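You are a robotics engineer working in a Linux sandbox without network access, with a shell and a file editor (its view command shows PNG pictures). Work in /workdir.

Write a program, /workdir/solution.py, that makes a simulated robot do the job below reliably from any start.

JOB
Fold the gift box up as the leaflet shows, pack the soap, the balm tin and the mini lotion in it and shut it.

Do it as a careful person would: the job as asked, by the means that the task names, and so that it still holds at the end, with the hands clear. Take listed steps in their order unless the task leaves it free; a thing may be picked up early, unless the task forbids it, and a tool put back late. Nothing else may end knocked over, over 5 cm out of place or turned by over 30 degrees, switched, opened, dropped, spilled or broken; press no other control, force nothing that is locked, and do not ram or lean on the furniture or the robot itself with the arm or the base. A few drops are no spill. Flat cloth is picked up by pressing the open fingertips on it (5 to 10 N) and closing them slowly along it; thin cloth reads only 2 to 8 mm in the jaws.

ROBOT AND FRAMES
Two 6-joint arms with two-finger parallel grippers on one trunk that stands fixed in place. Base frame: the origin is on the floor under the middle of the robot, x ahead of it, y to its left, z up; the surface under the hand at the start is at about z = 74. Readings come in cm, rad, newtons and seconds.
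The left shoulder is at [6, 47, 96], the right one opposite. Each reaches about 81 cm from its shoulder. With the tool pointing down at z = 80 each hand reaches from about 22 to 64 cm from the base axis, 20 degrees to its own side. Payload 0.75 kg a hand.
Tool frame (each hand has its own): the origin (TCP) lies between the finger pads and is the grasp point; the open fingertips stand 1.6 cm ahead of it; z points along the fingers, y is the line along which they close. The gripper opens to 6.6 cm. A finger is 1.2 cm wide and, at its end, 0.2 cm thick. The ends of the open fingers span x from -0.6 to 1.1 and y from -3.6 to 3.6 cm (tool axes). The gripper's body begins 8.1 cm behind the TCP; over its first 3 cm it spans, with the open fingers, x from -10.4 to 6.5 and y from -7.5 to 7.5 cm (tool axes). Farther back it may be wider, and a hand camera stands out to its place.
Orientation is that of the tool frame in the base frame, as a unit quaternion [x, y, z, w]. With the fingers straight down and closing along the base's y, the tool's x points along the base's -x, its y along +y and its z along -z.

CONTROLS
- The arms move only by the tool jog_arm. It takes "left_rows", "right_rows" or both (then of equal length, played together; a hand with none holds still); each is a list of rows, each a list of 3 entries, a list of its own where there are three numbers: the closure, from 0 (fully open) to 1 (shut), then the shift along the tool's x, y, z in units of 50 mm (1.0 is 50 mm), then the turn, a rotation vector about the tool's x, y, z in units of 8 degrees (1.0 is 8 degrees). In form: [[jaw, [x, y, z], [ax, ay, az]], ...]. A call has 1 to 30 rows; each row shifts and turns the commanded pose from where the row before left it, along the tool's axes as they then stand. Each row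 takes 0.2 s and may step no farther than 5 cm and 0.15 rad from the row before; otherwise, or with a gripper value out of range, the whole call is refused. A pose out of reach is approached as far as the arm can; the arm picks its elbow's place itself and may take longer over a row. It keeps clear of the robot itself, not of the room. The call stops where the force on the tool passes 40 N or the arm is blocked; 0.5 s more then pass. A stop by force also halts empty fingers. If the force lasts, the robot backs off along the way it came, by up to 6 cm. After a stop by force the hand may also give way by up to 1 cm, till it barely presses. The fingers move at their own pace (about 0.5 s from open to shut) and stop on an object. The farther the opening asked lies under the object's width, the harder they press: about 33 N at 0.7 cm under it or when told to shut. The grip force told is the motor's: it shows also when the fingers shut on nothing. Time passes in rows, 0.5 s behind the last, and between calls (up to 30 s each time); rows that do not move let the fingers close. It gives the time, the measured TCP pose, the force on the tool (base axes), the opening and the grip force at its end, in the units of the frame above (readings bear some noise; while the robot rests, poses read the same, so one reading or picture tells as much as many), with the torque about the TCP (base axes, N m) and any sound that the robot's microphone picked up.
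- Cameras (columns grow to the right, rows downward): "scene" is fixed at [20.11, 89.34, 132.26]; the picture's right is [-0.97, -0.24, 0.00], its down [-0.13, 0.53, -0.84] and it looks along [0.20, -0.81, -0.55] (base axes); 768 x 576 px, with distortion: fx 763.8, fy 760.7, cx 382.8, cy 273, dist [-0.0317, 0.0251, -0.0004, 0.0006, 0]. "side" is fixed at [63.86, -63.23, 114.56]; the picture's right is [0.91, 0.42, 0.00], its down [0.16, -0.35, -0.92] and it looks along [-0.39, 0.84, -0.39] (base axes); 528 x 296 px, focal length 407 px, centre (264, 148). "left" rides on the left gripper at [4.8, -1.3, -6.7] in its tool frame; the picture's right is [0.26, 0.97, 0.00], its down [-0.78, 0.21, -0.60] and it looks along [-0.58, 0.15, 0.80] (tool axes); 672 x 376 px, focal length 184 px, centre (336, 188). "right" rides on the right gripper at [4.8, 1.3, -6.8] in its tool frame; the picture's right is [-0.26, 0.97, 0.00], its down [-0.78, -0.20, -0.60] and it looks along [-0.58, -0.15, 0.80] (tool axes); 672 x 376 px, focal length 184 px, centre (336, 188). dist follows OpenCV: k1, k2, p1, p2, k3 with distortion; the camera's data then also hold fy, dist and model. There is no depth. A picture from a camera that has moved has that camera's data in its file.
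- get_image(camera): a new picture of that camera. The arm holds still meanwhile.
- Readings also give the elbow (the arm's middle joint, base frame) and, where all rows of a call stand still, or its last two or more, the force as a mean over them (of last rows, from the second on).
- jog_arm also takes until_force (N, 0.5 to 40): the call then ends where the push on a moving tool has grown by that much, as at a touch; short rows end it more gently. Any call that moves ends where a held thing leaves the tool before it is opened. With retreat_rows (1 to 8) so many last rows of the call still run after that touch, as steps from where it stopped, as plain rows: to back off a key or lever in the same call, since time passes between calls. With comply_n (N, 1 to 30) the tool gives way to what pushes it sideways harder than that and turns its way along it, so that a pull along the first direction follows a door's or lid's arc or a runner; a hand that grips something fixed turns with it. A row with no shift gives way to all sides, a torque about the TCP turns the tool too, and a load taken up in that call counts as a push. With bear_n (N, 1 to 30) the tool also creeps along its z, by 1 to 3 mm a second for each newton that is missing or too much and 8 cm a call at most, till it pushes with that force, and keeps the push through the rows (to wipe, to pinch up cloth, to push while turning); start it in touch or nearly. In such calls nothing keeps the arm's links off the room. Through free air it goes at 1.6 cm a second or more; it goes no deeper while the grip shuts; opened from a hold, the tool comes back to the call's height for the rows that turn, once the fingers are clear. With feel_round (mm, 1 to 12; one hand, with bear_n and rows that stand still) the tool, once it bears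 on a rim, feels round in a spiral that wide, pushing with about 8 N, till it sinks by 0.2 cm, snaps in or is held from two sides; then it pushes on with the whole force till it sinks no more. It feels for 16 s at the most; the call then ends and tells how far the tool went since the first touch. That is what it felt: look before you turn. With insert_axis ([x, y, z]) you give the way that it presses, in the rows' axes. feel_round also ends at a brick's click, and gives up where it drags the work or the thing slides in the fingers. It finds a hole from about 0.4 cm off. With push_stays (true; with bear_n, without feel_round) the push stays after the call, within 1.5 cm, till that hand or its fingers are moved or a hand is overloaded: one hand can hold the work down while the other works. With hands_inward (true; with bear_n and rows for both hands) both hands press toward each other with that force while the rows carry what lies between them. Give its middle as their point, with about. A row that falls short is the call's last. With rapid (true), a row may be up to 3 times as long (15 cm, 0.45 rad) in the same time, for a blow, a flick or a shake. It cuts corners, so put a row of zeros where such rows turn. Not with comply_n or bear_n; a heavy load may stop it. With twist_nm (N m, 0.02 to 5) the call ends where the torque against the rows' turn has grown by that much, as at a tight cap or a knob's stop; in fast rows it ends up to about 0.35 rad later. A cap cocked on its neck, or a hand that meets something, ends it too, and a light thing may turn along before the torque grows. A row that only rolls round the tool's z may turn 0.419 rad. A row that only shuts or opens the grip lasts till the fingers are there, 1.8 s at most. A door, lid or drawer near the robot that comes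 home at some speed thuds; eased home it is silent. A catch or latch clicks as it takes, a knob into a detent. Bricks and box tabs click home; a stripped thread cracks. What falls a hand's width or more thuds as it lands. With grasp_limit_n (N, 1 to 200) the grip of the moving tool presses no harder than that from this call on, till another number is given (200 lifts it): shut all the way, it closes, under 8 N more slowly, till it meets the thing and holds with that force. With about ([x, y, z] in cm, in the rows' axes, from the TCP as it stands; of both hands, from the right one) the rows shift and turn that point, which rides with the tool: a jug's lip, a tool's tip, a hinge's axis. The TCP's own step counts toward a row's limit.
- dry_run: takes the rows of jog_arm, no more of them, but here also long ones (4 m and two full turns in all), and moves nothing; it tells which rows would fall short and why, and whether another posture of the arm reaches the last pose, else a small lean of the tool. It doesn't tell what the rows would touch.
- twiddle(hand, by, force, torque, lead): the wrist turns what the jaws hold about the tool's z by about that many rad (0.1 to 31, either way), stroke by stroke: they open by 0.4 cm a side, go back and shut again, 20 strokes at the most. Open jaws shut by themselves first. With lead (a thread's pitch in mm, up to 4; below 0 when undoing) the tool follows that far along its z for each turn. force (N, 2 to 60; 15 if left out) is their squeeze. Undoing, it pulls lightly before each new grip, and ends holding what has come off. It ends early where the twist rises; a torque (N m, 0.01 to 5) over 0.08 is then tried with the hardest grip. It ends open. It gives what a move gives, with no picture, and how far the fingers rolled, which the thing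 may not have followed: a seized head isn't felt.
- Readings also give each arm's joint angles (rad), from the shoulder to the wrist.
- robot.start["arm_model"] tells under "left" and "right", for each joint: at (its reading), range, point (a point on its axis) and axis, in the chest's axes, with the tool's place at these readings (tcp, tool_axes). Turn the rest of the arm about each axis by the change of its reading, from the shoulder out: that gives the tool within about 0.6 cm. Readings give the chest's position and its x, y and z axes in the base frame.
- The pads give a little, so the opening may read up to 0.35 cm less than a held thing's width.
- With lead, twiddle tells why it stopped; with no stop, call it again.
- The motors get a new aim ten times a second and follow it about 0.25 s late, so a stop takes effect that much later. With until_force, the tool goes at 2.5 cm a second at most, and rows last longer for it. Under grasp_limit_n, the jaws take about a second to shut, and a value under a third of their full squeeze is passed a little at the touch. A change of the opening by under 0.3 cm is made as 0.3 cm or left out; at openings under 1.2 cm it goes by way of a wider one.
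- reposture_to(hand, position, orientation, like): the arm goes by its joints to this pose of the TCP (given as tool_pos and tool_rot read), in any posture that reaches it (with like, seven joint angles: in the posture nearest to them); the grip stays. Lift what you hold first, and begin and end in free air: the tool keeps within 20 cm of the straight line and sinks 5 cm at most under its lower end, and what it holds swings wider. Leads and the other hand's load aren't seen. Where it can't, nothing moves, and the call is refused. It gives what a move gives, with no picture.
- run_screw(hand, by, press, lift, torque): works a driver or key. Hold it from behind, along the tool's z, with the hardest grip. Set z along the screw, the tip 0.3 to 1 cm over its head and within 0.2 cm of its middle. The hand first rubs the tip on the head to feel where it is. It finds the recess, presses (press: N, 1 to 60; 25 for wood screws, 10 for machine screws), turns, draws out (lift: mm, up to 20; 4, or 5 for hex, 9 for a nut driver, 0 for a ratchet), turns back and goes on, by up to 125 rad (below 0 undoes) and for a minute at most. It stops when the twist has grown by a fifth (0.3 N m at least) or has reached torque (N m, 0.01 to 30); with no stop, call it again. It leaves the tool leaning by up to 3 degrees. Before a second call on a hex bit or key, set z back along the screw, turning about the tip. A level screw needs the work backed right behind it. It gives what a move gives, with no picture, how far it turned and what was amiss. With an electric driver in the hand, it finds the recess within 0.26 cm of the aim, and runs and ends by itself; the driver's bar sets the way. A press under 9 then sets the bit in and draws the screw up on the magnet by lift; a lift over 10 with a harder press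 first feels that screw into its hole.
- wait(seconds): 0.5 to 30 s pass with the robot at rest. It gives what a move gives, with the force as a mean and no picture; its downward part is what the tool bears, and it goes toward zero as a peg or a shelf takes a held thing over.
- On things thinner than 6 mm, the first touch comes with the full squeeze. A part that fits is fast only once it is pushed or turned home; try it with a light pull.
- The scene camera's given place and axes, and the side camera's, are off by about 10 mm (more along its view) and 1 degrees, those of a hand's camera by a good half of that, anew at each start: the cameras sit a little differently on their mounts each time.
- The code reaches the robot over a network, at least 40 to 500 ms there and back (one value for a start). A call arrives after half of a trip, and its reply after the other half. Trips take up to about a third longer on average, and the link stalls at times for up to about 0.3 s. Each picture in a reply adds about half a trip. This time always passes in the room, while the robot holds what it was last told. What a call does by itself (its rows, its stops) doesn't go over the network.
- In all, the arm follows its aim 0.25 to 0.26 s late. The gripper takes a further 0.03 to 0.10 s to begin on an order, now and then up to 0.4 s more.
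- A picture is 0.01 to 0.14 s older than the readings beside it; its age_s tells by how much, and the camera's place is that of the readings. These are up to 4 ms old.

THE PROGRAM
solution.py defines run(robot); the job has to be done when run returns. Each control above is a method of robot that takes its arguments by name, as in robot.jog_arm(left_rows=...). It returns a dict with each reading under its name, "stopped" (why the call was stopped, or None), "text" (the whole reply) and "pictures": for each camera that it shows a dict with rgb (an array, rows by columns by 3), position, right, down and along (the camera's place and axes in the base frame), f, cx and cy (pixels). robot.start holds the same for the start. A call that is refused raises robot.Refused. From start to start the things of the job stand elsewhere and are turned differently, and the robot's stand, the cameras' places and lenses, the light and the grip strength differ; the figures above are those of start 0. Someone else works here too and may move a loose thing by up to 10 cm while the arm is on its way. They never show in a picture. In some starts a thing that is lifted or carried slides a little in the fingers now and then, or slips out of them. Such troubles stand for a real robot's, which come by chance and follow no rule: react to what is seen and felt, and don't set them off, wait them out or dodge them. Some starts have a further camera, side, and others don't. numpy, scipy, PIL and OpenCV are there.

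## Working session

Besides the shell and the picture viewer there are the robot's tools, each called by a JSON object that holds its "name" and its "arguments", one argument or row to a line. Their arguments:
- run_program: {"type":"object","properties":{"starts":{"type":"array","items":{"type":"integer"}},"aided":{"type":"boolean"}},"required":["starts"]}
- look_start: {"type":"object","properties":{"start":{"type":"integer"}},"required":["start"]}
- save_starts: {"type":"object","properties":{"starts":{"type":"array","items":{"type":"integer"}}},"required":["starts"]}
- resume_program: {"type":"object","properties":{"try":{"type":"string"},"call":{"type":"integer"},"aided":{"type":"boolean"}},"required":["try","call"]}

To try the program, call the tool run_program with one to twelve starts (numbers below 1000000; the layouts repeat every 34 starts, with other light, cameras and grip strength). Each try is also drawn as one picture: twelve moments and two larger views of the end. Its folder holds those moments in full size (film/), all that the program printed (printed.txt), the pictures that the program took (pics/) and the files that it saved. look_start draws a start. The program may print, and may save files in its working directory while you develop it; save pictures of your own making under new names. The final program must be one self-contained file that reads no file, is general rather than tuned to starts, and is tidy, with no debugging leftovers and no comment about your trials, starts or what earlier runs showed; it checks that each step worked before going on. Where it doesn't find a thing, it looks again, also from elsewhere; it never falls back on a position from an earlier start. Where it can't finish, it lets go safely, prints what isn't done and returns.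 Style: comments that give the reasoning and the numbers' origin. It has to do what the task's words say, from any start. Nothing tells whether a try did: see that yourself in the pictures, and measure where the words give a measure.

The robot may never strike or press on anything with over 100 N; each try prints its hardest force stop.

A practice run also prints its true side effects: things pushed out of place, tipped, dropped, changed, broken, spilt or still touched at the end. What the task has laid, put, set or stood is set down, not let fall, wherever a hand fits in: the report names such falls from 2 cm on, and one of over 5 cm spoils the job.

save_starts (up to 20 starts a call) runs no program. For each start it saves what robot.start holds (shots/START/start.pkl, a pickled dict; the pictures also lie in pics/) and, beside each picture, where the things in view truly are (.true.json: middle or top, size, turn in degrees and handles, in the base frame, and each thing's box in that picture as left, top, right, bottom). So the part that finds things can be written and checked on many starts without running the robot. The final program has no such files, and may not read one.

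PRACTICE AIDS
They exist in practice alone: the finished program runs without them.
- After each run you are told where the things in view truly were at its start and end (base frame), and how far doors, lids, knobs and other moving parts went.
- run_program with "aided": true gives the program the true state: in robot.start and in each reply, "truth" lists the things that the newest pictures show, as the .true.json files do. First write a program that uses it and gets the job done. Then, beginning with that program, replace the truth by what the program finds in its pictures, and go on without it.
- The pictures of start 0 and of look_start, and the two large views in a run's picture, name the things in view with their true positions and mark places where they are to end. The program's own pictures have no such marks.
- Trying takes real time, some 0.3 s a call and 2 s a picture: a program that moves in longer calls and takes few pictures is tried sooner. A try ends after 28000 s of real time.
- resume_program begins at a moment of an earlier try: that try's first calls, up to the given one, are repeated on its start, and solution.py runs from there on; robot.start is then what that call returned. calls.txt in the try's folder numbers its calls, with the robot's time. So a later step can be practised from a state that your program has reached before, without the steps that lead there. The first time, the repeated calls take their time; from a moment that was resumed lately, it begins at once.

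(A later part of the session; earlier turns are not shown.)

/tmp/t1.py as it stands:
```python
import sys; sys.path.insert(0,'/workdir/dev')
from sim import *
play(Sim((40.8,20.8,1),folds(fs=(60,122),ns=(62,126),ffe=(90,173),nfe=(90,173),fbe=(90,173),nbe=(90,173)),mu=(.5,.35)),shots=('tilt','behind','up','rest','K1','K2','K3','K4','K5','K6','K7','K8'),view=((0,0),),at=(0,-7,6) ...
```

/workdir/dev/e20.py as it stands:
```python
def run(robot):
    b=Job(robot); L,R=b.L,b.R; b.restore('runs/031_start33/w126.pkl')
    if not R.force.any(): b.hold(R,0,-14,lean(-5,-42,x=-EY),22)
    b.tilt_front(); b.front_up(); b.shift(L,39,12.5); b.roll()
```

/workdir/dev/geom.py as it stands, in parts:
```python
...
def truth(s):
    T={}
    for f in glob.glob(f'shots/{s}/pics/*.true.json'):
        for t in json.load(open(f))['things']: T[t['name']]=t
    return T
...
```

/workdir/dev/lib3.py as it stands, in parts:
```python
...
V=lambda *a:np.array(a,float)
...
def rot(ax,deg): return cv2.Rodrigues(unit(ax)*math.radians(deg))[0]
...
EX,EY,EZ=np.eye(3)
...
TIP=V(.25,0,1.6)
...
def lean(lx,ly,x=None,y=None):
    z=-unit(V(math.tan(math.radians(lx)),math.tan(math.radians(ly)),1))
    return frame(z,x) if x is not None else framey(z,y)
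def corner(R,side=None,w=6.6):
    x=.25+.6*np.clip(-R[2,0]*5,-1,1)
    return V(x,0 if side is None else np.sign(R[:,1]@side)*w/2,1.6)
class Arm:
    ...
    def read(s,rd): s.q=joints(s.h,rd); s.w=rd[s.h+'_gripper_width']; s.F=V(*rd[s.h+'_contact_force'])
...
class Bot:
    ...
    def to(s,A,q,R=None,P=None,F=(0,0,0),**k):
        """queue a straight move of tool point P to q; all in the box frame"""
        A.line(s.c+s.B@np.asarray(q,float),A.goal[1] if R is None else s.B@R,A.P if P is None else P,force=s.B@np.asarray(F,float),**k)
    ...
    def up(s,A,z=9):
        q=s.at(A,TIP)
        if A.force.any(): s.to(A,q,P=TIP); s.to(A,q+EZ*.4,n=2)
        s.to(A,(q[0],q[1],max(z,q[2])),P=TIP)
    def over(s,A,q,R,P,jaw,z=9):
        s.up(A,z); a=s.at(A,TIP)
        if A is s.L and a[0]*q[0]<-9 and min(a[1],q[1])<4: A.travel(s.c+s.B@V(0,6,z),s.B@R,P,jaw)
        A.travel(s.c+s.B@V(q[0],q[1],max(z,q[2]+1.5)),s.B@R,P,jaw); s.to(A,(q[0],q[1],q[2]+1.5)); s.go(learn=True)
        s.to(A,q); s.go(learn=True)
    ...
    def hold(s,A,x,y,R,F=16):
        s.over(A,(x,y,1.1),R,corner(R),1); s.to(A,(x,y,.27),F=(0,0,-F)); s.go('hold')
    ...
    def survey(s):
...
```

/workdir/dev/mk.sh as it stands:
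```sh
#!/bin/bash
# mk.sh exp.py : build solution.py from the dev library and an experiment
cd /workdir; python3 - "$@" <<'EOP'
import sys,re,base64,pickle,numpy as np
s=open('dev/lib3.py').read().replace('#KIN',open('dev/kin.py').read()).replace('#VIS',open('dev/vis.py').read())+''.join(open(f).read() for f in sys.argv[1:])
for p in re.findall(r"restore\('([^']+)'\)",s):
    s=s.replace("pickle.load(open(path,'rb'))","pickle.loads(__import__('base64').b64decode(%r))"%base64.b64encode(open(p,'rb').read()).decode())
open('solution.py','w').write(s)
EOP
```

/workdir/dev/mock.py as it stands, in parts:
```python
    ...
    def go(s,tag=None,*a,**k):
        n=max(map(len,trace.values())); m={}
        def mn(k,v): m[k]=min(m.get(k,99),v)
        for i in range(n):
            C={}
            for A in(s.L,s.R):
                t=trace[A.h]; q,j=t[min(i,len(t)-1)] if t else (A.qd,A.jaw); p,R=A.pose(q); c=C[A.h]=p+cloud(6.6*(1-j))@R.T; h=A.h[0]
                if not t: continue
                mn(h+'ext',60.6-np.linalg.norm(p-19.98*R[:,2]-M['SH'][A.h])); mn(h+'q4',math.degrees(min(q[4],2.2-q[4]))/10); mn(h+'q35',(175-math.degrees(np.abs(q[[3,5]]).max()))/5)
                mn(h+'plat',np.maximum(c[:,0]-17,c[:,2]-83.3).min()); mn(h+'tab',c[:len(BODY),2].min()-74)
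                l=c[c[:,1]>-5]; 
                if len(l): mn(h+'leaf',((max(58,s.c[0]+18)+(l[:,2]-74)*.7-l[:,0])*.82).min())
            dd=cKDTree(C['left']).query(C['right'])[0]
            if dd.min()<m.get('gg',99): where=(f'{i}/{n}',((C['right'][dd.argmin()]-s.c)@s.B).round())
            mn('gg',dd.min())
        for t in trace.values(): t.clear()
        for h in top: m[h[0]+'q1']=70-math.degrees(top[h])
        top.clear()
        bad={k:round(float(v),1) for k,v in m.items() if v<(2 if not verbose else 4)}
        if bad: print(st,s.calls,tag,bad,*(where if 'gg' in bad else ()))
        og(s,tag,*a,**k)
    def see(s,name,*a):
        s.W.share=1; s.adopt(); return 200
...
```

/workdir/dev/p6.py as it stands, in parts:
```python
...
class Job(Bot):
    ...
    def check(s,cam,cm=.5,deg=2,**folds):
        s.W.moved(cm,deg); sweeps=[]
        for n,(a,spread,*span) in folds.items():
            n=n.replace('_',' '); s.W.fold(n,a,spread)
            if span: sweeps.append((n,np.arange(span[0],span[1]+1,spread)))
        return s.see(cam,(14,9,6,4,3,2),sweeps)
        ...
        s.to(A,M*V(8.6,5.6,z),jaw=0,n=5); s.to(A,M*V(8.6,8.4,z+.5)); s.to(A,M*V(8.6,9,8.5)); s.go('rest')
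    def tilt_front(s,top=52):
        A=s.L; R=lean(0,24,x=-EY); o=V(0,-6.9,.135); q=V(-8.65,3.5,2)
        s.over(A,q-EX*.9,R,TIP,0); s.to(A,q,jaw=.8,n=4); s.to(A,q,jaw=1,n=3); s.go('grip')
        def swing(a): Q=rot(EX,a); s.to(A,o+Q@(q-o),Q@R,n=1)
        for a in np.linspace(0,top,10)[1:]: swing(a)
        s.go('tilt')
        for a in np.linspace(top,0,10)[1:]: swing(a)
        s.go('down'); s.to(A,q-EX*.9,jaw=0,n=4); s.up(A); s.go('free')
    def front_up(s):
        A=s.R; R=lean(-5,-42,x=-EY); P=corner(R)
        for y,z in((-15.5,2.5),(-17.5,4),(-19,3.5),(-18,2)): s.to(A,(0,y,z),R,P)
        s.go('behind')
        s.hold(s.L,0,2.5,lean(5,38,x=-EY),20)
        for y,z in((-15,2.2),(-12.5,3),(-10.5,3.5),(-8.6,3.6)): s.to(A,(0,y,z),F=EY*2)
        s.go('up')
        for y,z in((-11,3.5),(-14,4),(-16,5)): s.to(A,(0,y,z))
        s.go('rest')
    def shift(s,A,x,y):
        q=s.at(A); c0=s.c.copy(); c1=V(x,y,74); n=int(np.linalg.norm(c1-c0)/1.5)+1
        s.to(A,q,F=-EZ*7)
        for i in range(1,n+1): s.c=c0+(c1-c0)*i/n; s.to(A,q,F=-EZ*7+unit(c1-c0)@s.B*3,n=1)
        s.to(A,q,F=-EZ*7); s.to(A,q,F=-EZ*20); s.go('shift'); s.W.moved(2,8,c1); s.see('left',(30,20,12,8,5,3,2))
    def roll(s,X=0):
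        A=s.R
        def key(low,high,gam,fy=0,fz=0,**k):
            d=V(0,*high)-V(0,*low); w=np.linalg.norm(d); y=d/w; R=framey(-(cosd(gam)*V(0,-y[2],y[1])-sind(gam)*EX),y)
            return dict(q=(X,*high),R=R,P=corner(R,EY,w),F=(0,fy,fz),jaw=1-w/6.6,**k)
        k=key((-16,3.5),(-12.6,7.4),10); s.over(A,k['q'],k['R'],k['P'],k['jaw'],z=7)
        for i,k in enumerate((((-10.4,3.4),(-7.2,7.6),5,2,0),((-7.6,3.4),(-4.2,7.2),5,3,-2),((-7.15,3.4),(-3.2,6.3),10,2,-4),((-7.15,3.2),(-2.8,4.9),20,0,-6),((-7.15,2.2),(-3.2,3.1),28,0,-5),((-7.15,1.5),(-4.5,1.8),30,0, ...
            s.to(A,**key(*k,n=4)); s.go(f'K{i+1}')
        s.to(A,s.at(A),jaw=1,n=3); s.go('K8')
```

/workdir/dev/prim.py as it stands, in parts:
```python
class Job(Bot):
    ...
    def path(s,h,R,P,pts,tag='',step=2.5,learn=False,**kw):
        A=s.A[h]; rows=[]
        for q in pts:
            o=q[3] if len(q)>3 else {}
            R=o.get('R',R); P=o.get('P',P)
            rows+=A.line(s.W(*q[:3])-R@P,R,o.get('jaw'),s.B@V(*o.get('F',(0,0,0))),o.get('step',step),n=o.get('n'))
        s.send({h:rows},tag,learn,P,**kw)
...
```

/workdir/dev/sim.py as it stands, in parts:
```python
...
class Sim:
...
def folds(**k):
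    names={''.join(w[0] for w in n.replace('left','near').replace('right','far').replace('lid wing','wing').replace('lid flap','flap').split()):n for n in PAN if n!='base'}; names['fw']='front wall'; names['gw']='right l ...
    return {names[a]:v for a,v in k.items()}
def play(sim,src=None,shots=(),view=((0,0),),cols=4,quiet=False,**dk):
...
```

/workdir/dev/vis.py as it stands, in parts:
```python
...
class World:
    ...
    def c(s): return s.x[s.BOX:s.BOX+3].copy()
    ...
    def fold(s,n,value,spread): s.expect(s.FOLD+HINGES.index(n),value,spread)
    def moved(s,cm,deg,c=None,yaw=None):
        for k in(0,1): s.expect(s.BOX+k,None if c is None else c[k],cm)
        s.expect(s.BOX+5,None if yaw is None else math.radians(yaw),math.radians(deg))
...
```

View /workdir/pics/s.png

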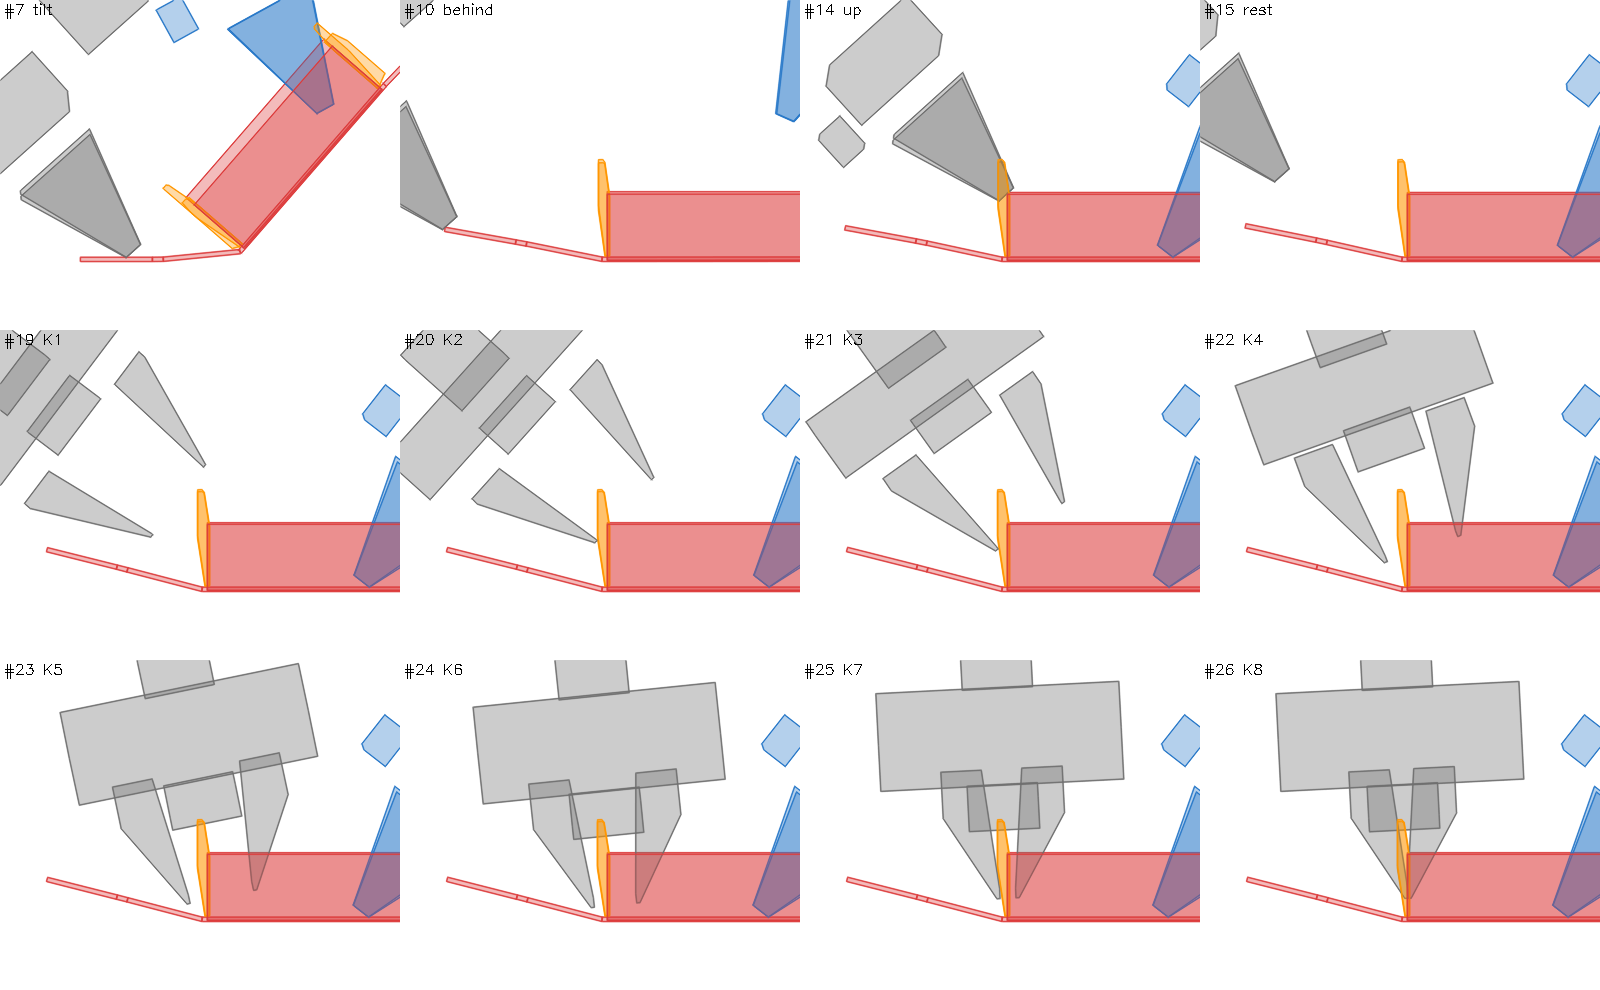

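```bash
cd /workdir; python3 - <<'E'
s=open('/workdir/dev/p6.py').read()
s=s.replace("""        s.go('down'); s.to(A,q-EX*.9,jaw=0,n=4); s.up(A); s.go('free')""","""        s.go('down')
        R=lean(-5,-28,x=-EY); s.up(s.R,3.5); s.to(s.R,(0,-19,3.5),R,corner(R)); s.to(s.R,(0,-18.8,.6)); s.go('behind')
        s.to(A,q-EX*.9,jaw=0,n=4); s.up(A); s.go('free')""").replace("top=52","top=56").replace("R=lean(0,24,x=-EY); o","R=lean(0,30,x=-EY); o")
a=s.index("        A=s.R; R=lean(-5,-42,x=-EY); P"); b=s.index("        s.go('up')")
s=s[:a]+"""        A=s.R; R=lean(-10,-40,x=-EY)
        s.hold(s.L,0,2.5,lean(5,38,x=-EY),20); s.to(A,(0,-16.5,.5))
        for y,z in((-14.5,1),(-12.5,2),(-10.5,3),(-8.3,3.3)): s.to(A,(0,y,z),R if z>2 else None,F=EY*2)
"""+s[b:]
open('/workdir/dev/p6.py','w').write(s)
s=open('/workdir/dev/mock.py').read()
s=s.replace("                l=c[c[:,1]>-5]; ","""                if not getattr(s,'packing',0):
                    for n_ in('soap','balm tin','mini lotion','parts board'):
                        it=T.get(n_)
                        if it: e=np.abs((c-it['centre'])@M['rz'](it['yaw']))-np.array(it['size'])/2; mn(h+n_[:4],np.linalg.norm(np.maximum(e,0),axis=1).min()+.5)
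                l=c[c[:,1]>-5]; """)
open('/workdir/dev/mock.py','w').write(s)
E
python3 -c "
import sys; sys.path.insert(0,'dev')
from geom import truth
T=truth(33); print({k:v for k,v in T.items() if k in('soap','parts board','balm tin','mini lotion')})"
sed -i 's/lean(-5,-42,x=-EY),22)/lean(-5,-35,x=-EY),22)/' dev/e20.py
dev/mk.sh dev/p6.py dev/e20.py; python3 dev/mock.py 33; rm -f w*.pkl
python3 /tmp/t1.py | sed 's/fbe=[0-9]* //; s/nbe=[0-9]* //' | tail -n +5
```

```text
{'soap': {'name': 'soap', 'centre': [41.5, -20.7, 75.9], 'size': [7.5, 4.8, 2.2], 'yaw': 107.0, 'tilt': 0, 'foot_top_z': [74.8, 77.0], 'box': [77, 69, 159, 107]}, 'balm tin': {'name': 'balm tin', 'centre': [50.0, -18.1, 75.8], 'size': [4.9, 4.9, 2.0], 'yaw': 91.0, 'tilt': 0, 'foot_top_z': [74.8, 76.8], 'box': [134, 130, 173, 151]}, 'mini lotion': {'name': 'mini lotion', 'centre': [58.8, -17.5, 75.9], 'size': [3.8, 10.1, 2.2], 'yaw': -174.0, 'tilt': 0, 'foot_top_z': [74.7, 77.0]}}
33 147 K7 {'gg': 2.0} 3/4 [-2.  0. 12.]
33 148 K8 {'gg': 2.0} 0/3 [-2.  0. 12.]
#7 tilt l -8.8,-2.3,9.9 e -0.2,0.3,0.1 F -12,19,6 w0.2 | -0.1,-2.6,0.6 T53 bw=-3 ffe=86 fs=57 fw=47 nfe=86 ns=88 wt=5 
       ns/LF-1:33 ns/LF1:35 inner wall/RF-1:4 inner wall/RF1:20
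#8 down l -9.0,3.2,2.1 e -0.3,-0.3,0.1 F -1,-2,16 w0.2 | -0.2,0.1,0.7 ffe=86 fs=57 nfe=86 ns=86 
       ns/LF-1:26 ns/LF1:31 left back ear/LF-1:5 inner wall/RF-1:4 inner wall/RF1:19
#9 behind r 0.1,-18.7,0.7 e 0.1,0.1,0.1 F -9,-10,8 | 0.2,0.8,2.9 ffe=86 fs=57 fw=17 nfe=86 ns=85 
       ns/LF-1:43 ns/LF1:47
#10 free l -9.5,3.5,9.0 e 0.0,-0.0,-0.0 F 2,-0,-13 | 1.0,1.4,2.3 ffe=86 fs=57 fw=16 nfe=86 ns=61 
#13 hold l -0.1,2.7,0.3 e -0.1,0.2,0.0 F -11,5,34 | 1.0,1.4,2.3 ffe=86 fs=57 fw=16 nfe=86 ns=60 
       base/LF-1:24
#14 up r 0.4,-8.6,3.2 e 0.4,-0.3,-0.1 F -18,-30,6 | 1.1,1.5,2.4 ffe=86 fs=57 fw=62 nfe=86 ns=60 wt=7 
       base/LF-1:22 wall top/RF-1:2 inner wall/RF-1:1
#15 rest r 0.0,-16.0,5.0 e 0.0,0.0,-0.0 F 13,16,-5 | 1.1,1.5,2.4 ffe=86 fs=57 fw=27 iw=3 nfe=86 ns=60 wt=3 
       base/LF-1:22
#16 shift l 0.1,2.8,0.3 e 0.1,0.3,0.0 F -11,10,32 | 1.7,2.1,1.9 ffe=85 fs=57 fw=23 nfe=86 ns=60 
       base/LF-1:25
#19 K1 r -0.4,-6.8,7.7 e -0.4,0.4,0.1 F -14,-14,7 w5.3 | 0.0,-0.0,0.0 ffe=85 fs=57 fw=21 nfe=85 ns=59 
       base/LF-1:21
#20 K2 r -0.8,-3.7,6.9 e -0.8,0.5,-0.3 F -14,-17,6 w5.1 | 0.0,-0.0,0.0 ffe=85 fs=57 fw=21 nfe=85 ns=59 
       base/LF-1:21
#21 K3 r -0.8,-3.1,5.4 e -0.8,0.1,-0.9 F -15,-20,5 w4.9 | 0.0,-0.1,0.1 ffe=85 fs=57 fw=22 nfe=85 ns=59 
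       base/LF-1:24
#22 K4 r -0.4,-3.4,3.2 e -0.4,-0.6,-1.7 F -16,-26,5 w4.7 | 0.0,-0.1,0.1 ffe=85 fs=57 fw=22 nfe=85 ns=59 
       base/LF-1:21
#23 K5 r -0.4,-3.7,1.8 e -0.4,-0.5,-1.3 F -16,-31,6 w4.1 | 0.0,-0.1,0.1 ffe=85 fs=57 fw=22 nfe=85 ns=59 
       base/LF-1:24
#24 K6 r -0.2,-4.8,1.2 e -0.2,-0.3,-0.6 F -23,-44,9 w2.7 | 0.0,-0.1,0.1 ffe=85 fs=57 fw=22 nfe=85 ns=59 
       base/LF-1:21 left cam/right rail:5
#25 K7 r -0.0,-6.2,1.5 e -0.0,-0.1,0.0 F -25,-48,8 w1.0 | 0.0,-0.1,0.1 ffe=85 fs=57 fw=23 nfe=85 ns=59 
       base/LF-1:25 left cam/right rail:5
#26 K8 r 0.0,-6.2,1.5 e 0.0,-0.1,0.0 F -23,-44,7 | 0.0,-0.1,0.1 ffe=85 fs=57 fw=23 nfe=85 ns=59 
       base/LF-1:26 left cam/right rail:2
```

View /workdir/pics/s.png

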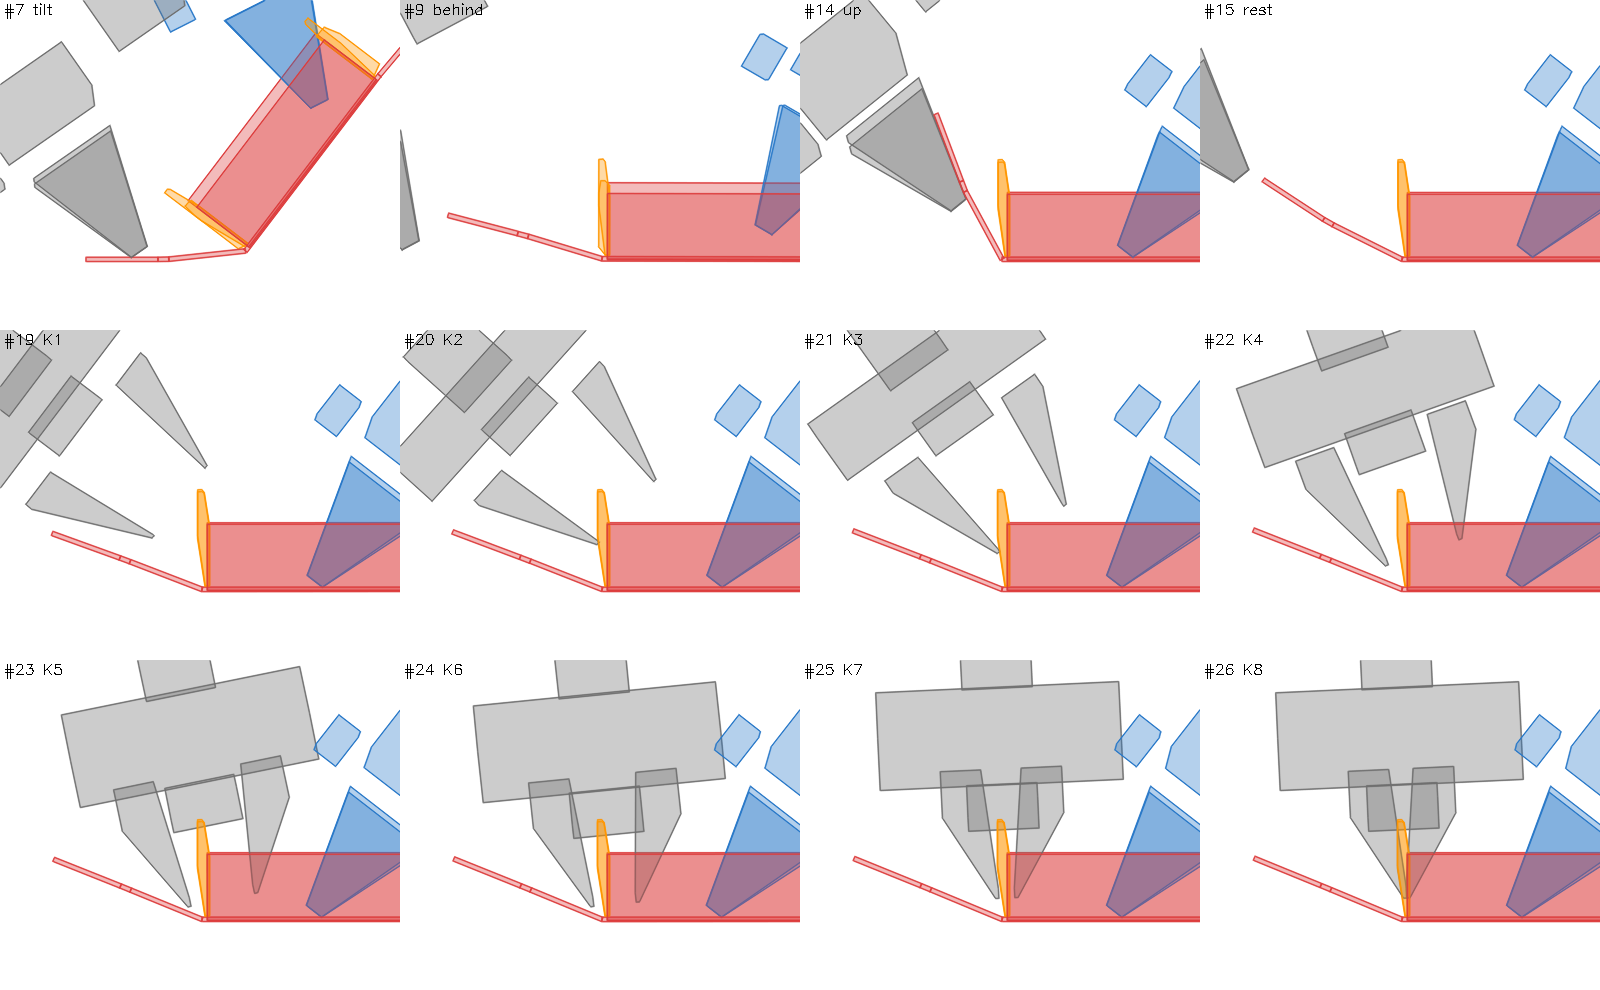

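```bash
cd /workdir; python3 - <<'E'
s=open('/workdir/dev/p6.py').read()
s=s.replace("""s.to(A,q-EX*.9,jaw=0,n=4); s.up(A); s.go('free')""","""s.to(A,q-EX*.9,jaw=0,n=4); s.up(A); s.go('free'); s.check('left',1.5,4,front_wall=(15,6))""")
s=s.replace("for y,z in((-14.5,1),(-12.5,2),(-10.5,3),(-8.3,3.3)): s.to(A,(0,y,z),R if z>2 else None,F=EY*2)","for y,z,f in((-14.5,1,1),(-12.5,2,2),(-10.5,2.8,3),(-8.8,3.1,5),(-7.4,3.1,7)): s.to(A,(0,y,z),R if z>2 else None,F=EY*f)")
s=s.replace("for y,z in((-11,3.5),(-14,4),(-16,5)): s.to(A,(0,y,z))","for y,z in((-9,3.1),(-12,3),(-16,4),(-19,7)): s.to(A,(0,y,z))")
s=s.replace("s.W.moved(2,8,c1); s.see('left',(30,20,12,8,5,3,2))","s.W.moved(2,8,c1)")
s=s.replace("""        k=key((-16,3.5),(-12.6,7.4),10); s.over(A,k['q'],k['R'],k['P'],k['jaw'],z=7)
        for i,k in enumerate((((-10.4,3.4),(-7.2,7.6),5,2,0),""","""        k=key((-17,3.3),(-16.2,4.1),10); s.over(A,(X,-19,9),k['R'],k['P'],k['jaw'],z=7); s.W.fold('front wall',42,8); s.see('right',(30,20,12,8,5,3,2)); s.to(A,**k); s.go(learn=True)
        s.to(A,**key((-12.4,3),(-11.6,3.8),10,1))
        for i,k in enumerate((((-10.4,3.4),(-7.2,7.6),5,2,0),""")
open('/workdir/dev/p6.py','w').write(s)
E
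dev/mk.sh dev/p6.py dev/e20.py; python3 dev/mock.py 33; rm -f w*.pkl
sed -i "s/shots=([^)]*)/shots=('K1','K2','K3','K4','K5','K6','K7','K8')/;s/at=(0,-7,6),scale=16/at=(0,-5,6),scale=24/" /tmp/t1.py
python3 /tmp/t1.py | sed 's/fbe=[0-9]* //; s/nbe=[0-9]* //' | tail -n +12
```

```text
33 148 K7 {'gg': 2.0} 3/4 [-2.  0. 12.]
33 149 K8 {'gg': 2.0} 0/3 [-2.  0. 12.]
#13 hold l -0.1,2.7,0.3 e -0.1,0.2,0.0 F -11,5,34 | 0.0,-0.0,0.0 ffe=86 fs=57 fw=16 nfe=86 ns=60 
       base/LF-1:24
#14 up r 0.1,-7.4,3.5 e 0.1,0.0,0.4 F -35,-53,8 | 0.1,0.1,0.3 ffe=101 fs=57 fw=97 nfe=102 ns=60 
       base/LF-1:25 near front ear/front wall:1 front wall/RF1:9
#15 rest r 0.0,-19.0,7.0 e 0.0,0.0,-0.0 F 14,15,-5 | 0.1,0.1,0.3 ffe=88 fs=57 fw=46 nfe=88 ns=60 wt=3 
       base/LF-1:24
#16 shift l 0.3,2.8,0.3 e 0.3,0.3,0.0 F -8,10,31 | 1.3,3.4,0.1 ffe=88 fs=57 fw=42 nfe=88 ns=60 
       base/LF-1:31
#20 K1 r 0.2,-7.4,7.4 e 0.2,-0.2,-0.2 F -13,-14,8 w5.3 | 0.0,-0.0,-0.0 ffe=87 fs=57 fw=83 iw=7 nfe=87 ns=59 wt=11 
       base/LF-1:22 inner wall/RF1:3
#21 K2 r 0.2,-4.5,6.9 e 0.2,-0.3,-0.3 F -17,-22,8 w5.1 | 0.0,-0.0,-0.0 ffe=115 fs=59 fw=101 iw=15 nfe=114 ns=61 wt=18 
       base/LF-1:22 far front ear/inner wall:1 near front ear/inner wall:2 inner wall/RF1:5
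#22 K3 r -0.0,-3.4,6.2 e -0.0,-0.2,-0.1 F -19,-27,11 w4.9 | 0.0,-0.0,-0.0 ffe=131 fs=64 fw=107 iw=22 nfe=131 ns=65 wt=25 
       base/LF-1:25 far front ear/inner wall:4 near front ear/inner wall:4 inner wall/RF1:7
#23 K4 r -0.1,-2.7,5.6 e -0.1,0.1,0.7 F -22,-35,16 w4.7 | 0.0,0.0,-0.0 ffe=146 fs=71 fw=111 iw=30 nfe=145 ns=71 wt=27 
       base/LF-1:25 far front ear/inner wall:8 near front ear/inner wall:6 inner wall/RF1:12
#24 K5 r 0.0,-2.4,5.4 e 0.0,0.8,2.3 F -25,-45,21 w4.0 | 0.0,0.0,-0.0 ffe=152 fs=74 fw=113 iw=32 nfe=151 ns=75 wt=28 
       base/LF-1:27 far front ear/inner wall:9 near front ear/inner wall:10 inner wall/LF1:1 inner wall/RF1:17
#25 K6 r 0.1,-2.7,5.5 e 0.1,1.8,3.7 F -32,-59,20 w2.7 | 0.0,0.0,-0.0 ffe=147 fs=71 fw=109 iw=32 nfe=146 ns=72 wt=32 
       base/LF-1:23 far front ear/inner wall:8 near front ear/inner wall:7 inner wall/RF1:17
#26 K7 r 0.2,-4.0,5.8 e 0.2,2.1,4.3 F -41,-78,19 w1.0 | 0.0,0.0,-0.0 ffe=134 fs=65 fw=100 iw=30 nfe=133 ns=67 wt=39 
       base/LF-1:23 far front ear/inner wall:5 near front ear/inner wall:5 inner wall/RF1:16
#27 K8 r 0.2,-4.1,5.8 e 0.2,2.0,4.4 F -33,-61,19 | 0.0,0.0,0.1 ffe=131 fs=65 fw=94 iw=31 nfe=130 ns=66 wt=45 
       base/LF-1:23 far front ear/inner wall:4 near front ear/inner wall:4 inner wall/RF-1:3 inner wall/RF1:14
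```

View /workdir/pics/s.png

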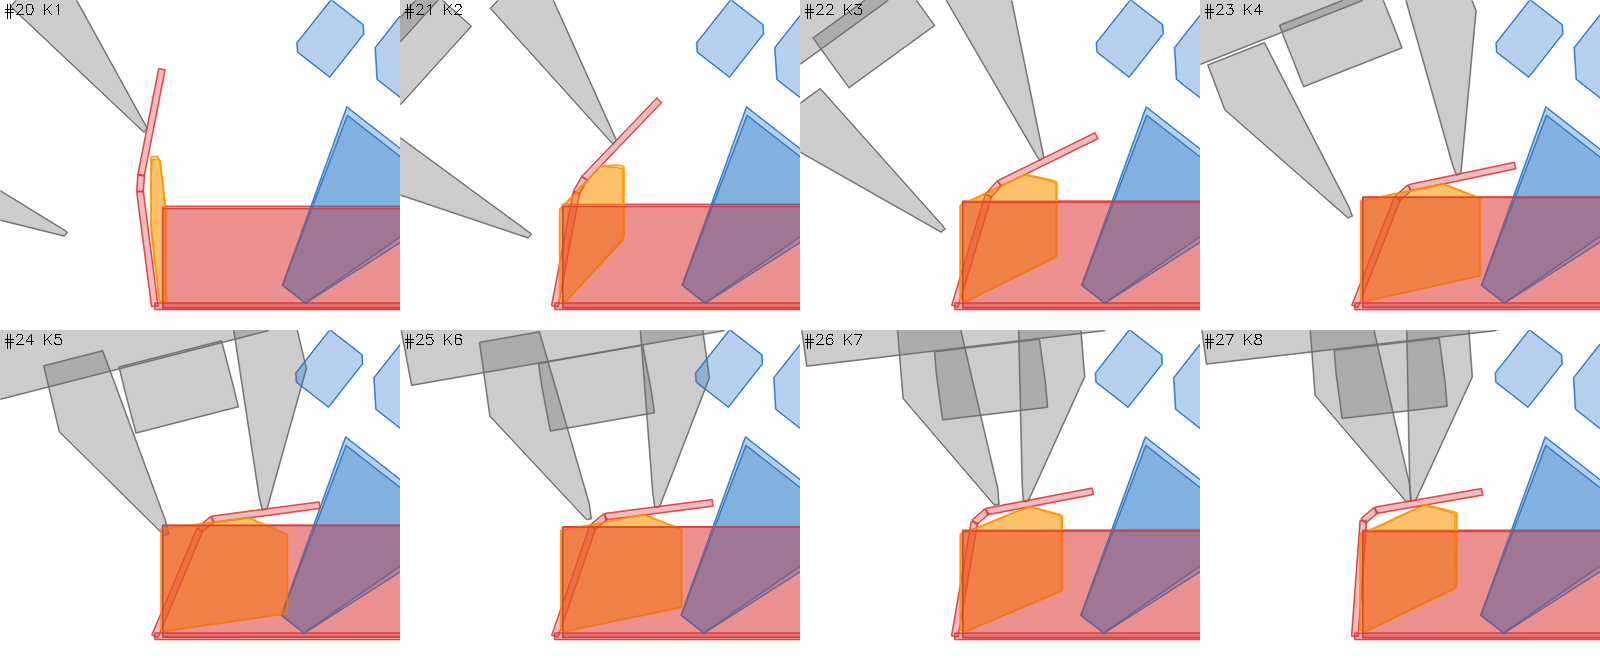

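```bash
cd /workdir; cat > /tmp/t1.py <<'E'
import sys; sys.path.insert(0,'/workdir/dev')
from sim import *
e=float(sys.argv[1]); m=float(sys.argv[2]) if len(sys.argv)>2 else .35
play(Sim((40.8,20.8,1),folds(fs=(62,128),ns=(62,128),ffe=e,nfe=e,fbe=(90,173),nbe=(90,173)),mu=(.5,m)),shots=('K1','K2','K3','K4','K5','K6','K7','K8'),view=((0,0),),at=(0,-5,6),scale=24)
E
time python3 /tmp/t1.py 105 | sed 's/fbe=[0-9]* //; s/nbe=[0-9]* //' | tail -n +14
```

```text
#14 up r -1.7,-5.8,3.8 e -1.7,1.6,0.7 F -30,-43,6 | 0.0,-0.0,0.0 ffe=48 fs=60 nfe=48 ns=61 
       base/LF-1:22
#15 rest r 0.0,-19.0,7.0 e 0.0,0.0,-0.0 F 14,15,-5 | 0.0,-0.0,0.0 ffe=48 fs=60 nfe=48 ns=61 
       base/LF-1:21
#16 shift l 0.2,2.8,0.3 e 0.2,0.3,0.0 F -9,10,32 | 0.6,0.6,-1.4 ffe=48 fs=60 nfe=48 ns=61 
       base/LF-1:24
#20 K1 r -0.2,-7.0,7.7 e -0.2,0.2,0.1 F -11,-11,9 w5.3 | 0.0,-0.0,0.0 ffe=48 fs=60 nfe=48 ns=60 
       base/LF-1:22
#21 K2 r -0.7,-3.8,6.9 e -0.7,0.4,-0.3 F -13,-16,7 w5.1 | 0.0,-0.0,0.0 ffe=48 fs=60 nfe=48 ns=60 
       base/LF-1:22
#22 K3 r -0.7,-3.2,5.4 e -0.7,0.0,-0.9 F -13,-18,5 w4.9 | 0.0,-0.0,0.0 ffe=48 fs=60 nfe=48 ns=60 
       base/LF-1:23
#23 K4 r -0.4,-3.5,3.3 e -0.4,-0.7,-1.6 F -12,-22,6 w4.7 | 0.0,-0.0,0.0 ffe=48 fs=60 nfe=48 ns=60 
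       base/LF-1:23
#24 K5 r -0.3,-3.7,1.8 e -0.3,-0.5,-1.3 F -12,-25,6 w4.1 | 0.0,-0.0,0.0 ffe=48 fs=60 nfe=48 ns=60 
       base/LF-1:23
#25 K6 r -0.2,-4.8,1.1 e -0.2,-0.3,-0.7 F -14,-28,7 w2.7 | 0.0,-0.0,0.0 ffe=48 fs=60 nfe=48 ns=60 
       base/LF-1:23
#26 K7 r -0.0,-6.1,1.4 e -0.0,0.0,-0.0 F -14,-30,6 w1.0 | 0.0,-0.0,0.0 ffe=48 fs=60 nfe=48 ns=60 
       base/LF-1:23
#27 K8 r -0.0,-6.1,1.4 e -0.0,0.0,-0.0 F -14,-30,6 | 0.0,-0.0,0.0 ffe=48 fs=60 nfe=48 ns=60 
       base/LF-1:23
real	0m7.157s
user	0m7.276s
sys	0m0.068s
```

View /workdir/pics/s.png

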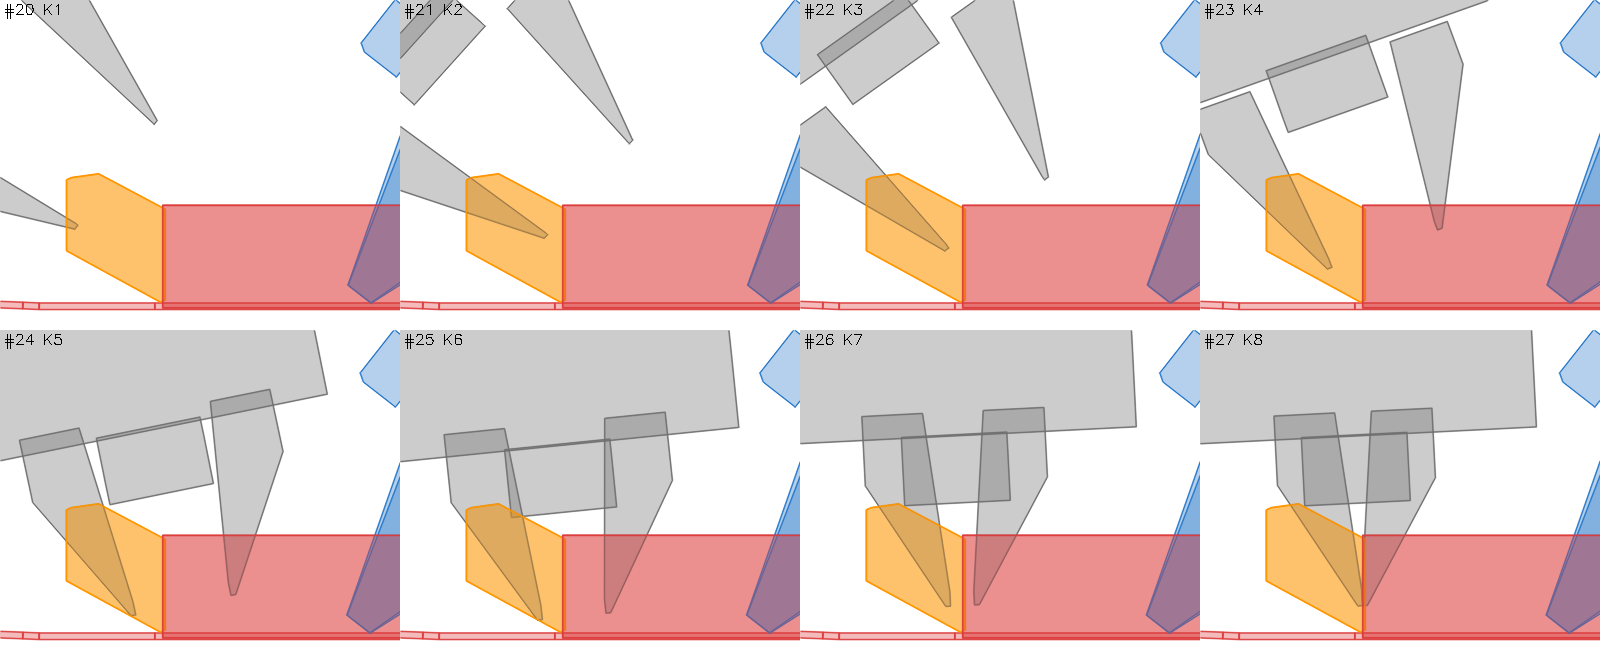

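```bash
cd /workdir; python3 - <<'E'
s=open('/workdir/dev/p6.py').read()
a=s.index("    def tilt_front"); b=s.index("    def front_up")
s=s[:a]+"""    def tilt_front(s):
        A=s.L; R=lean(-10,10,x=-EY); q=V(-9,-1.5,2.2)
        s.over(A,q-EX*.6,R,TIP,0); s.to(A,q,jaw=.8,n=4); s.to(A,q,jaw=1,n=3); s.go('grip')
        Q=lean(-5,-28,x=-EY); s.up(s.R,2); s.to(s.R,(-2,-19.3,2),Q,corner(Q)); s.to(s.R,(-2,-19,.45)); s.go('behind',learn=True)
        s.to(A,q+V(.3,0,3.2),rot(EX,-4)@R,n=4); s.go('raise')
        s.to(s.R,(-2,-15.3,.45)); s.go('under')
        s.to(A,q+EZ*.5,R,n=4); s.to(A,q+V(-.6,0,.3),jaw=0,n=4); s.up(A); s.go('free'); s.check('left',1.5,4,front_wall=(5,6))
"""+s[b:]
s=s.replace("; s.to(A,(0,-16.5,.5))","").replace("((-14.5,1,1),(-12.5,2,2)","((-14.2,1.1,1),(-12.5,2,2)")
open('/workdir/dev/p6.py','w').write(s)
E
dev/mk.sh dev/p6.py dev/e20.py; python3 dev/mock.py 33; rm -f w*.pkl
python3 /tmp/t1.py 120 | sed 's/fbe=[0-9]* //; s/nbe=[0-9]* //' | tail -n +5
```

```text
33 148 K7 {'gg': 2.0} 3/4 [-2.  0. 12.]
33 149 K8 {'gg': 2.0} 0/3 [-2.  0. 12.]
#7 behind r -1.8,-18.7,0.8 e 0.2,0.3,0.3 F -3,-4,7 | 0.2,0.3,0.6 ffe=57 fs=60 nfe=57 ns=74 
       ns/LF-1:33 ns/LF1:33
#8 raise l -8.7,-1.5,5.4 e -0.0,0.0,-0.0 F 8,-11,-9 w0.2 | 0.4,0.2,1.0 T9 ffe=57 fs=60 gw=3 nfe=57 ns=66 
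       ns/LF-1:33 ns/LF1:33
#9 under r -1.4,-16.3,0.0 e 0.6,-1.0,-0.4 F -13,-23,8 | 0.2,1.4,3.7 T10 ffe=57 fs=60 gw=4 fw=6 nfe=57 ns=65 
       table/RF1:2 ns/LF-1:33 ns/LF1:34 inner wall/RF1:4
#10 free l -9.6,-1.5,9.0 e 0.0,-0.0,-0.0 F 2,-2,-10 | 0.3,2.3,2.5 ffe=57 fs=60 iw=3 nfe=57 ns=63 wt=3 
#13 hold l -0.1,2.7,0.3 e -0.1,0.2,0.0 F -12,6,35 | -0.0,0.1,-0.0 ffe=57 fs=60 nfe=57 ns=61 
       table/RF1:4 base/LF-1:24 inner wall/RF1:2
#14 up r -1.8,-6.1,3.3 e -1.8,1.3,0.2 F -39,-56,7 | 1.9,4.1,13.8 ffe=56 fs=60 iw=3 nfe=73 ns=62 wt=3 
       base/LF-1:31
#15 rest r -0.2,-19.2,6.6 e -0.2,-0.2,-0.4 F 14,15,-5 | 1.9,4.1,13.8 ffe=56 fs=60 nfe=59 ns=61 
       base/LF-1:28
#16 shift l 0.1,2.8,0.3 e 0.1,0.3,0.0 F -10,11,32 | 1.6,3.7,11.5 ffe=56 fs=60 nfe=59 ns=61 
       base/LF-1:23
#20 K1 r -0.5,-6.6,7.7 e -0.5,0.6,0.1 F -22,-12,7 w5.3 | 0.0,-0.0,0.0 ffe=56 fs=60 nfe=57 ns=60 
       base/LF-1:22
#21 K2 r -0.9,-3.4,6.8 e -0.9,0.8,-0.4 F -27,-18,7 w5.1 | 0.0,-0.0,0.0 ffe=56 fs=60 nfe=57 ns=60 
       base/LF-1:22
#22 K3 r -0.9,-2.9,5.3 e -0.9,0.3,-1.0 F -30,-23,5 w4.9 | 0.0,-0.0,0.0 ffe=56 fs=60 nfe=57 ns=60 
       base/LF-1:22
#23 K4 r -0.5,-3.3,3.2 e -0.5,-0.5,-1.7 F -31,-30,5 w4.7 | 0.0,-0.0,0.0 ffe=56 fs=60 nfe=57 ns=60 
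       base/LF-1:22
#24 K5 r -0.4,-3.7,1.7 e -0.4,-0.5,-1.4 F -29,-32,6 w4.1 | 0.0,-0.0,0.0 ffe=56 fs=60 nfe=57 ns=60 
       base/LF-1:23
#25 K6 r 0.4,-5.1,2.0 e 0.4,-0.6,0.2 F -44,-51,13 w2.7 | 0.2,0.2,0.0 ffe=56 fs=60 nfe=57 ns=60 
       base/LF-1:29 left cam/right rail:15
#26 K7 r 0.6,-6.4,2.3 e 0.6,-0.3,0.9 F -49,-56,11 w1.0 | 0.2,0.2,0.0 ffe=56 fs=60 nfe=57 ns=60 
       base/LF-1:30 left cam/right rail:11
#27 K8 r 0.6,-6.4,2.3 e 0.6,-0.3,0.9 F -44,-51,11 | 0.2,0.2,0.0 ffe=56 fs=60 nfe=57 ns=60 
       base/LF-1:30 left cam/right rail:8
```

View /workdir/pics/s.png

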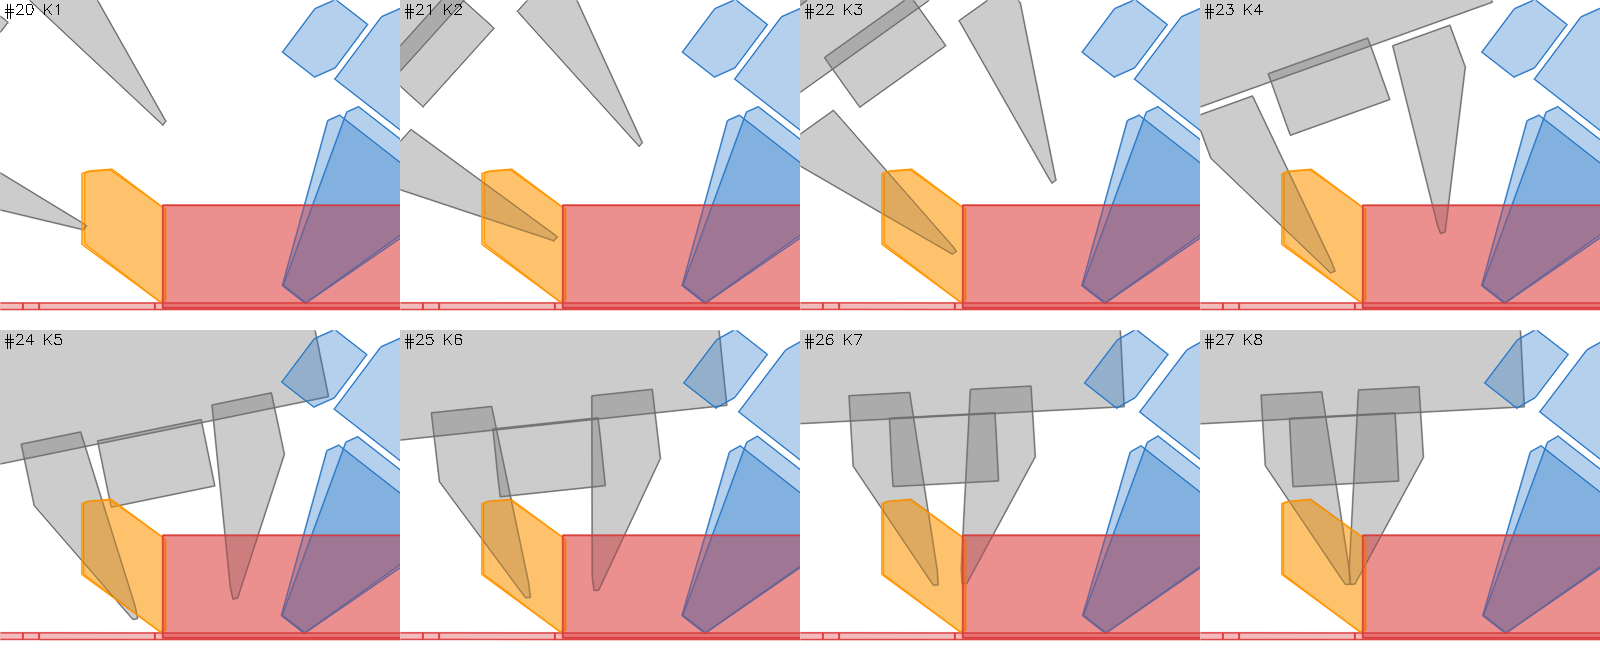

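```bash
cd /workdir; cat > dev/e21.py <<'E'
def run(robot):
    b=Job(robot); L,R=b.L,b.R; b.survey()
    b.hold(L,0,3,lean(10,38,x=-EY),20); b.roll()
E
dev/mk.sh dev/p6.py dev/e21.py
cat > /tmp/t1.py <<'E'
import sys; sys.path.insert(0,'/workdir/dev')
from sim import *
e=float(sys.argv[1]); m=float(sys.argv[2]) if len(sys.argv)>2 else .35
play(Sim((39,12.5,1),folds(fs=(62,128),ns=(62,128),ffe=e,nfe=e,fbe=(90,173),nbe=(90,173),fw=80),mu=(.5,m)),shots=('K1','K2','K3','K4','K5','K6','K7','K8'),view=((0,0),),at=(0,-5,6),scale=24)
E
python3 /tmp/t1.py 120 | sed 's/fbe=[0-9]* //; s/nbe=[0-9]* //' | tail -n +3
```

```text
#7 K1 r 0.3,-7.6,7.3 e 0.3,-0.4,-0.3 F -11,-14,8 w5.3 | 0.1,0.1,0.3 ffe=82 fs=56 fw=78 iw=11 nfe=82 ns=56 wt=16 
       base/LF-1:25 inner wall/RF1:3
#8 K2 r 0.3,-4.6,6.9 e 0.3,-0.4,-0.3 F -13,-21,9 w5.1 | 0.1,0.1,0.3 ffe=113 fs=59 fw=99 iw=15 nfe=113 ns=59 wt=19 
       base/LF-1:25 far front ear/inner wall:2 near front ear/inner wall:2 inner wall/RF1:6
#9 K3 r 0.1,-3.5,6.3 e 0.1,-0.3,-0.0 F -14,-24,12 w4.9 | 0.1,0.1,0.3 ffe=129 fs=64 fw=106 iw=21 nfe=129 ns=64 wt=25 
       base/LF-1:25 far front ear/inner wall:4 near front ear/inner wall:4 inner wall/RF1:9
#10 K4 r 0.0,-2.7,5.6 e 0.0,0.1,0.7 F -15,-28,18 w4.7 | 0.1,0.1,0.3 ffe=144 fs=71 fw=111 iw=29 nfe=144 ns=71 wt=27 
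       base/LF-1:23 far front ear/inner wall:8 near front ear/inner wall:8 inner wall/RF1:14
#11 K5 r 0.1,-2.4,5.3 e 0.1,0.8,2.2 F -15,-30,23 w4.0 | 0.1,0.1,0.3 ffe=152 fs=76 fw=113 iw=34 nfe=152 ns=76 wt=26 
       base/LF-1:24 far front ear/front wall:2 far front ear/inner wall:12 near front ear/front wall:2 near front ear/inner wall:12 inner wall/RF1:18
#12 K6 r 0.2,-2.6,5.4 e 0.2,1.9,3.6 F -14,-29,23 w2.7 | 0.1,0.1,0.3 ffe=148 fs=73 fw=110 iw=33 nfe=148 ns=73 wt=30 
       base/LF-1:25 far front ear/inner wall:8 near front ear/inner wall:8 inner wall/RF1:18
#13 K7 r 0.3,-3.8,5.7 e 0.3,2.3,4.2 F -14,-27,22 w1.0 | 0.1,0.1,0.3 ffe=136 fs=68 fw=102 iw=30 nfe=136 ns=68 wt=37 
       base/LF-1:24 far front ear/inner wall:6 near front ear/inner wall:6 inner wall/RF1:18
#14 K8 r 0.3,-3.8,5.8 e 0.3,2.3,4.3 F -10,-18,22 | 0.1,0.1,0.3 ffe=131 fs=68 fw=97 iw=31 nfe=131 ns=68 wt=43 
       base/LF-1:24 far front ear/inner wall:6 near front ear/inner wall:6 inner wall/RF-1:6 inner wall/RF1:14
```

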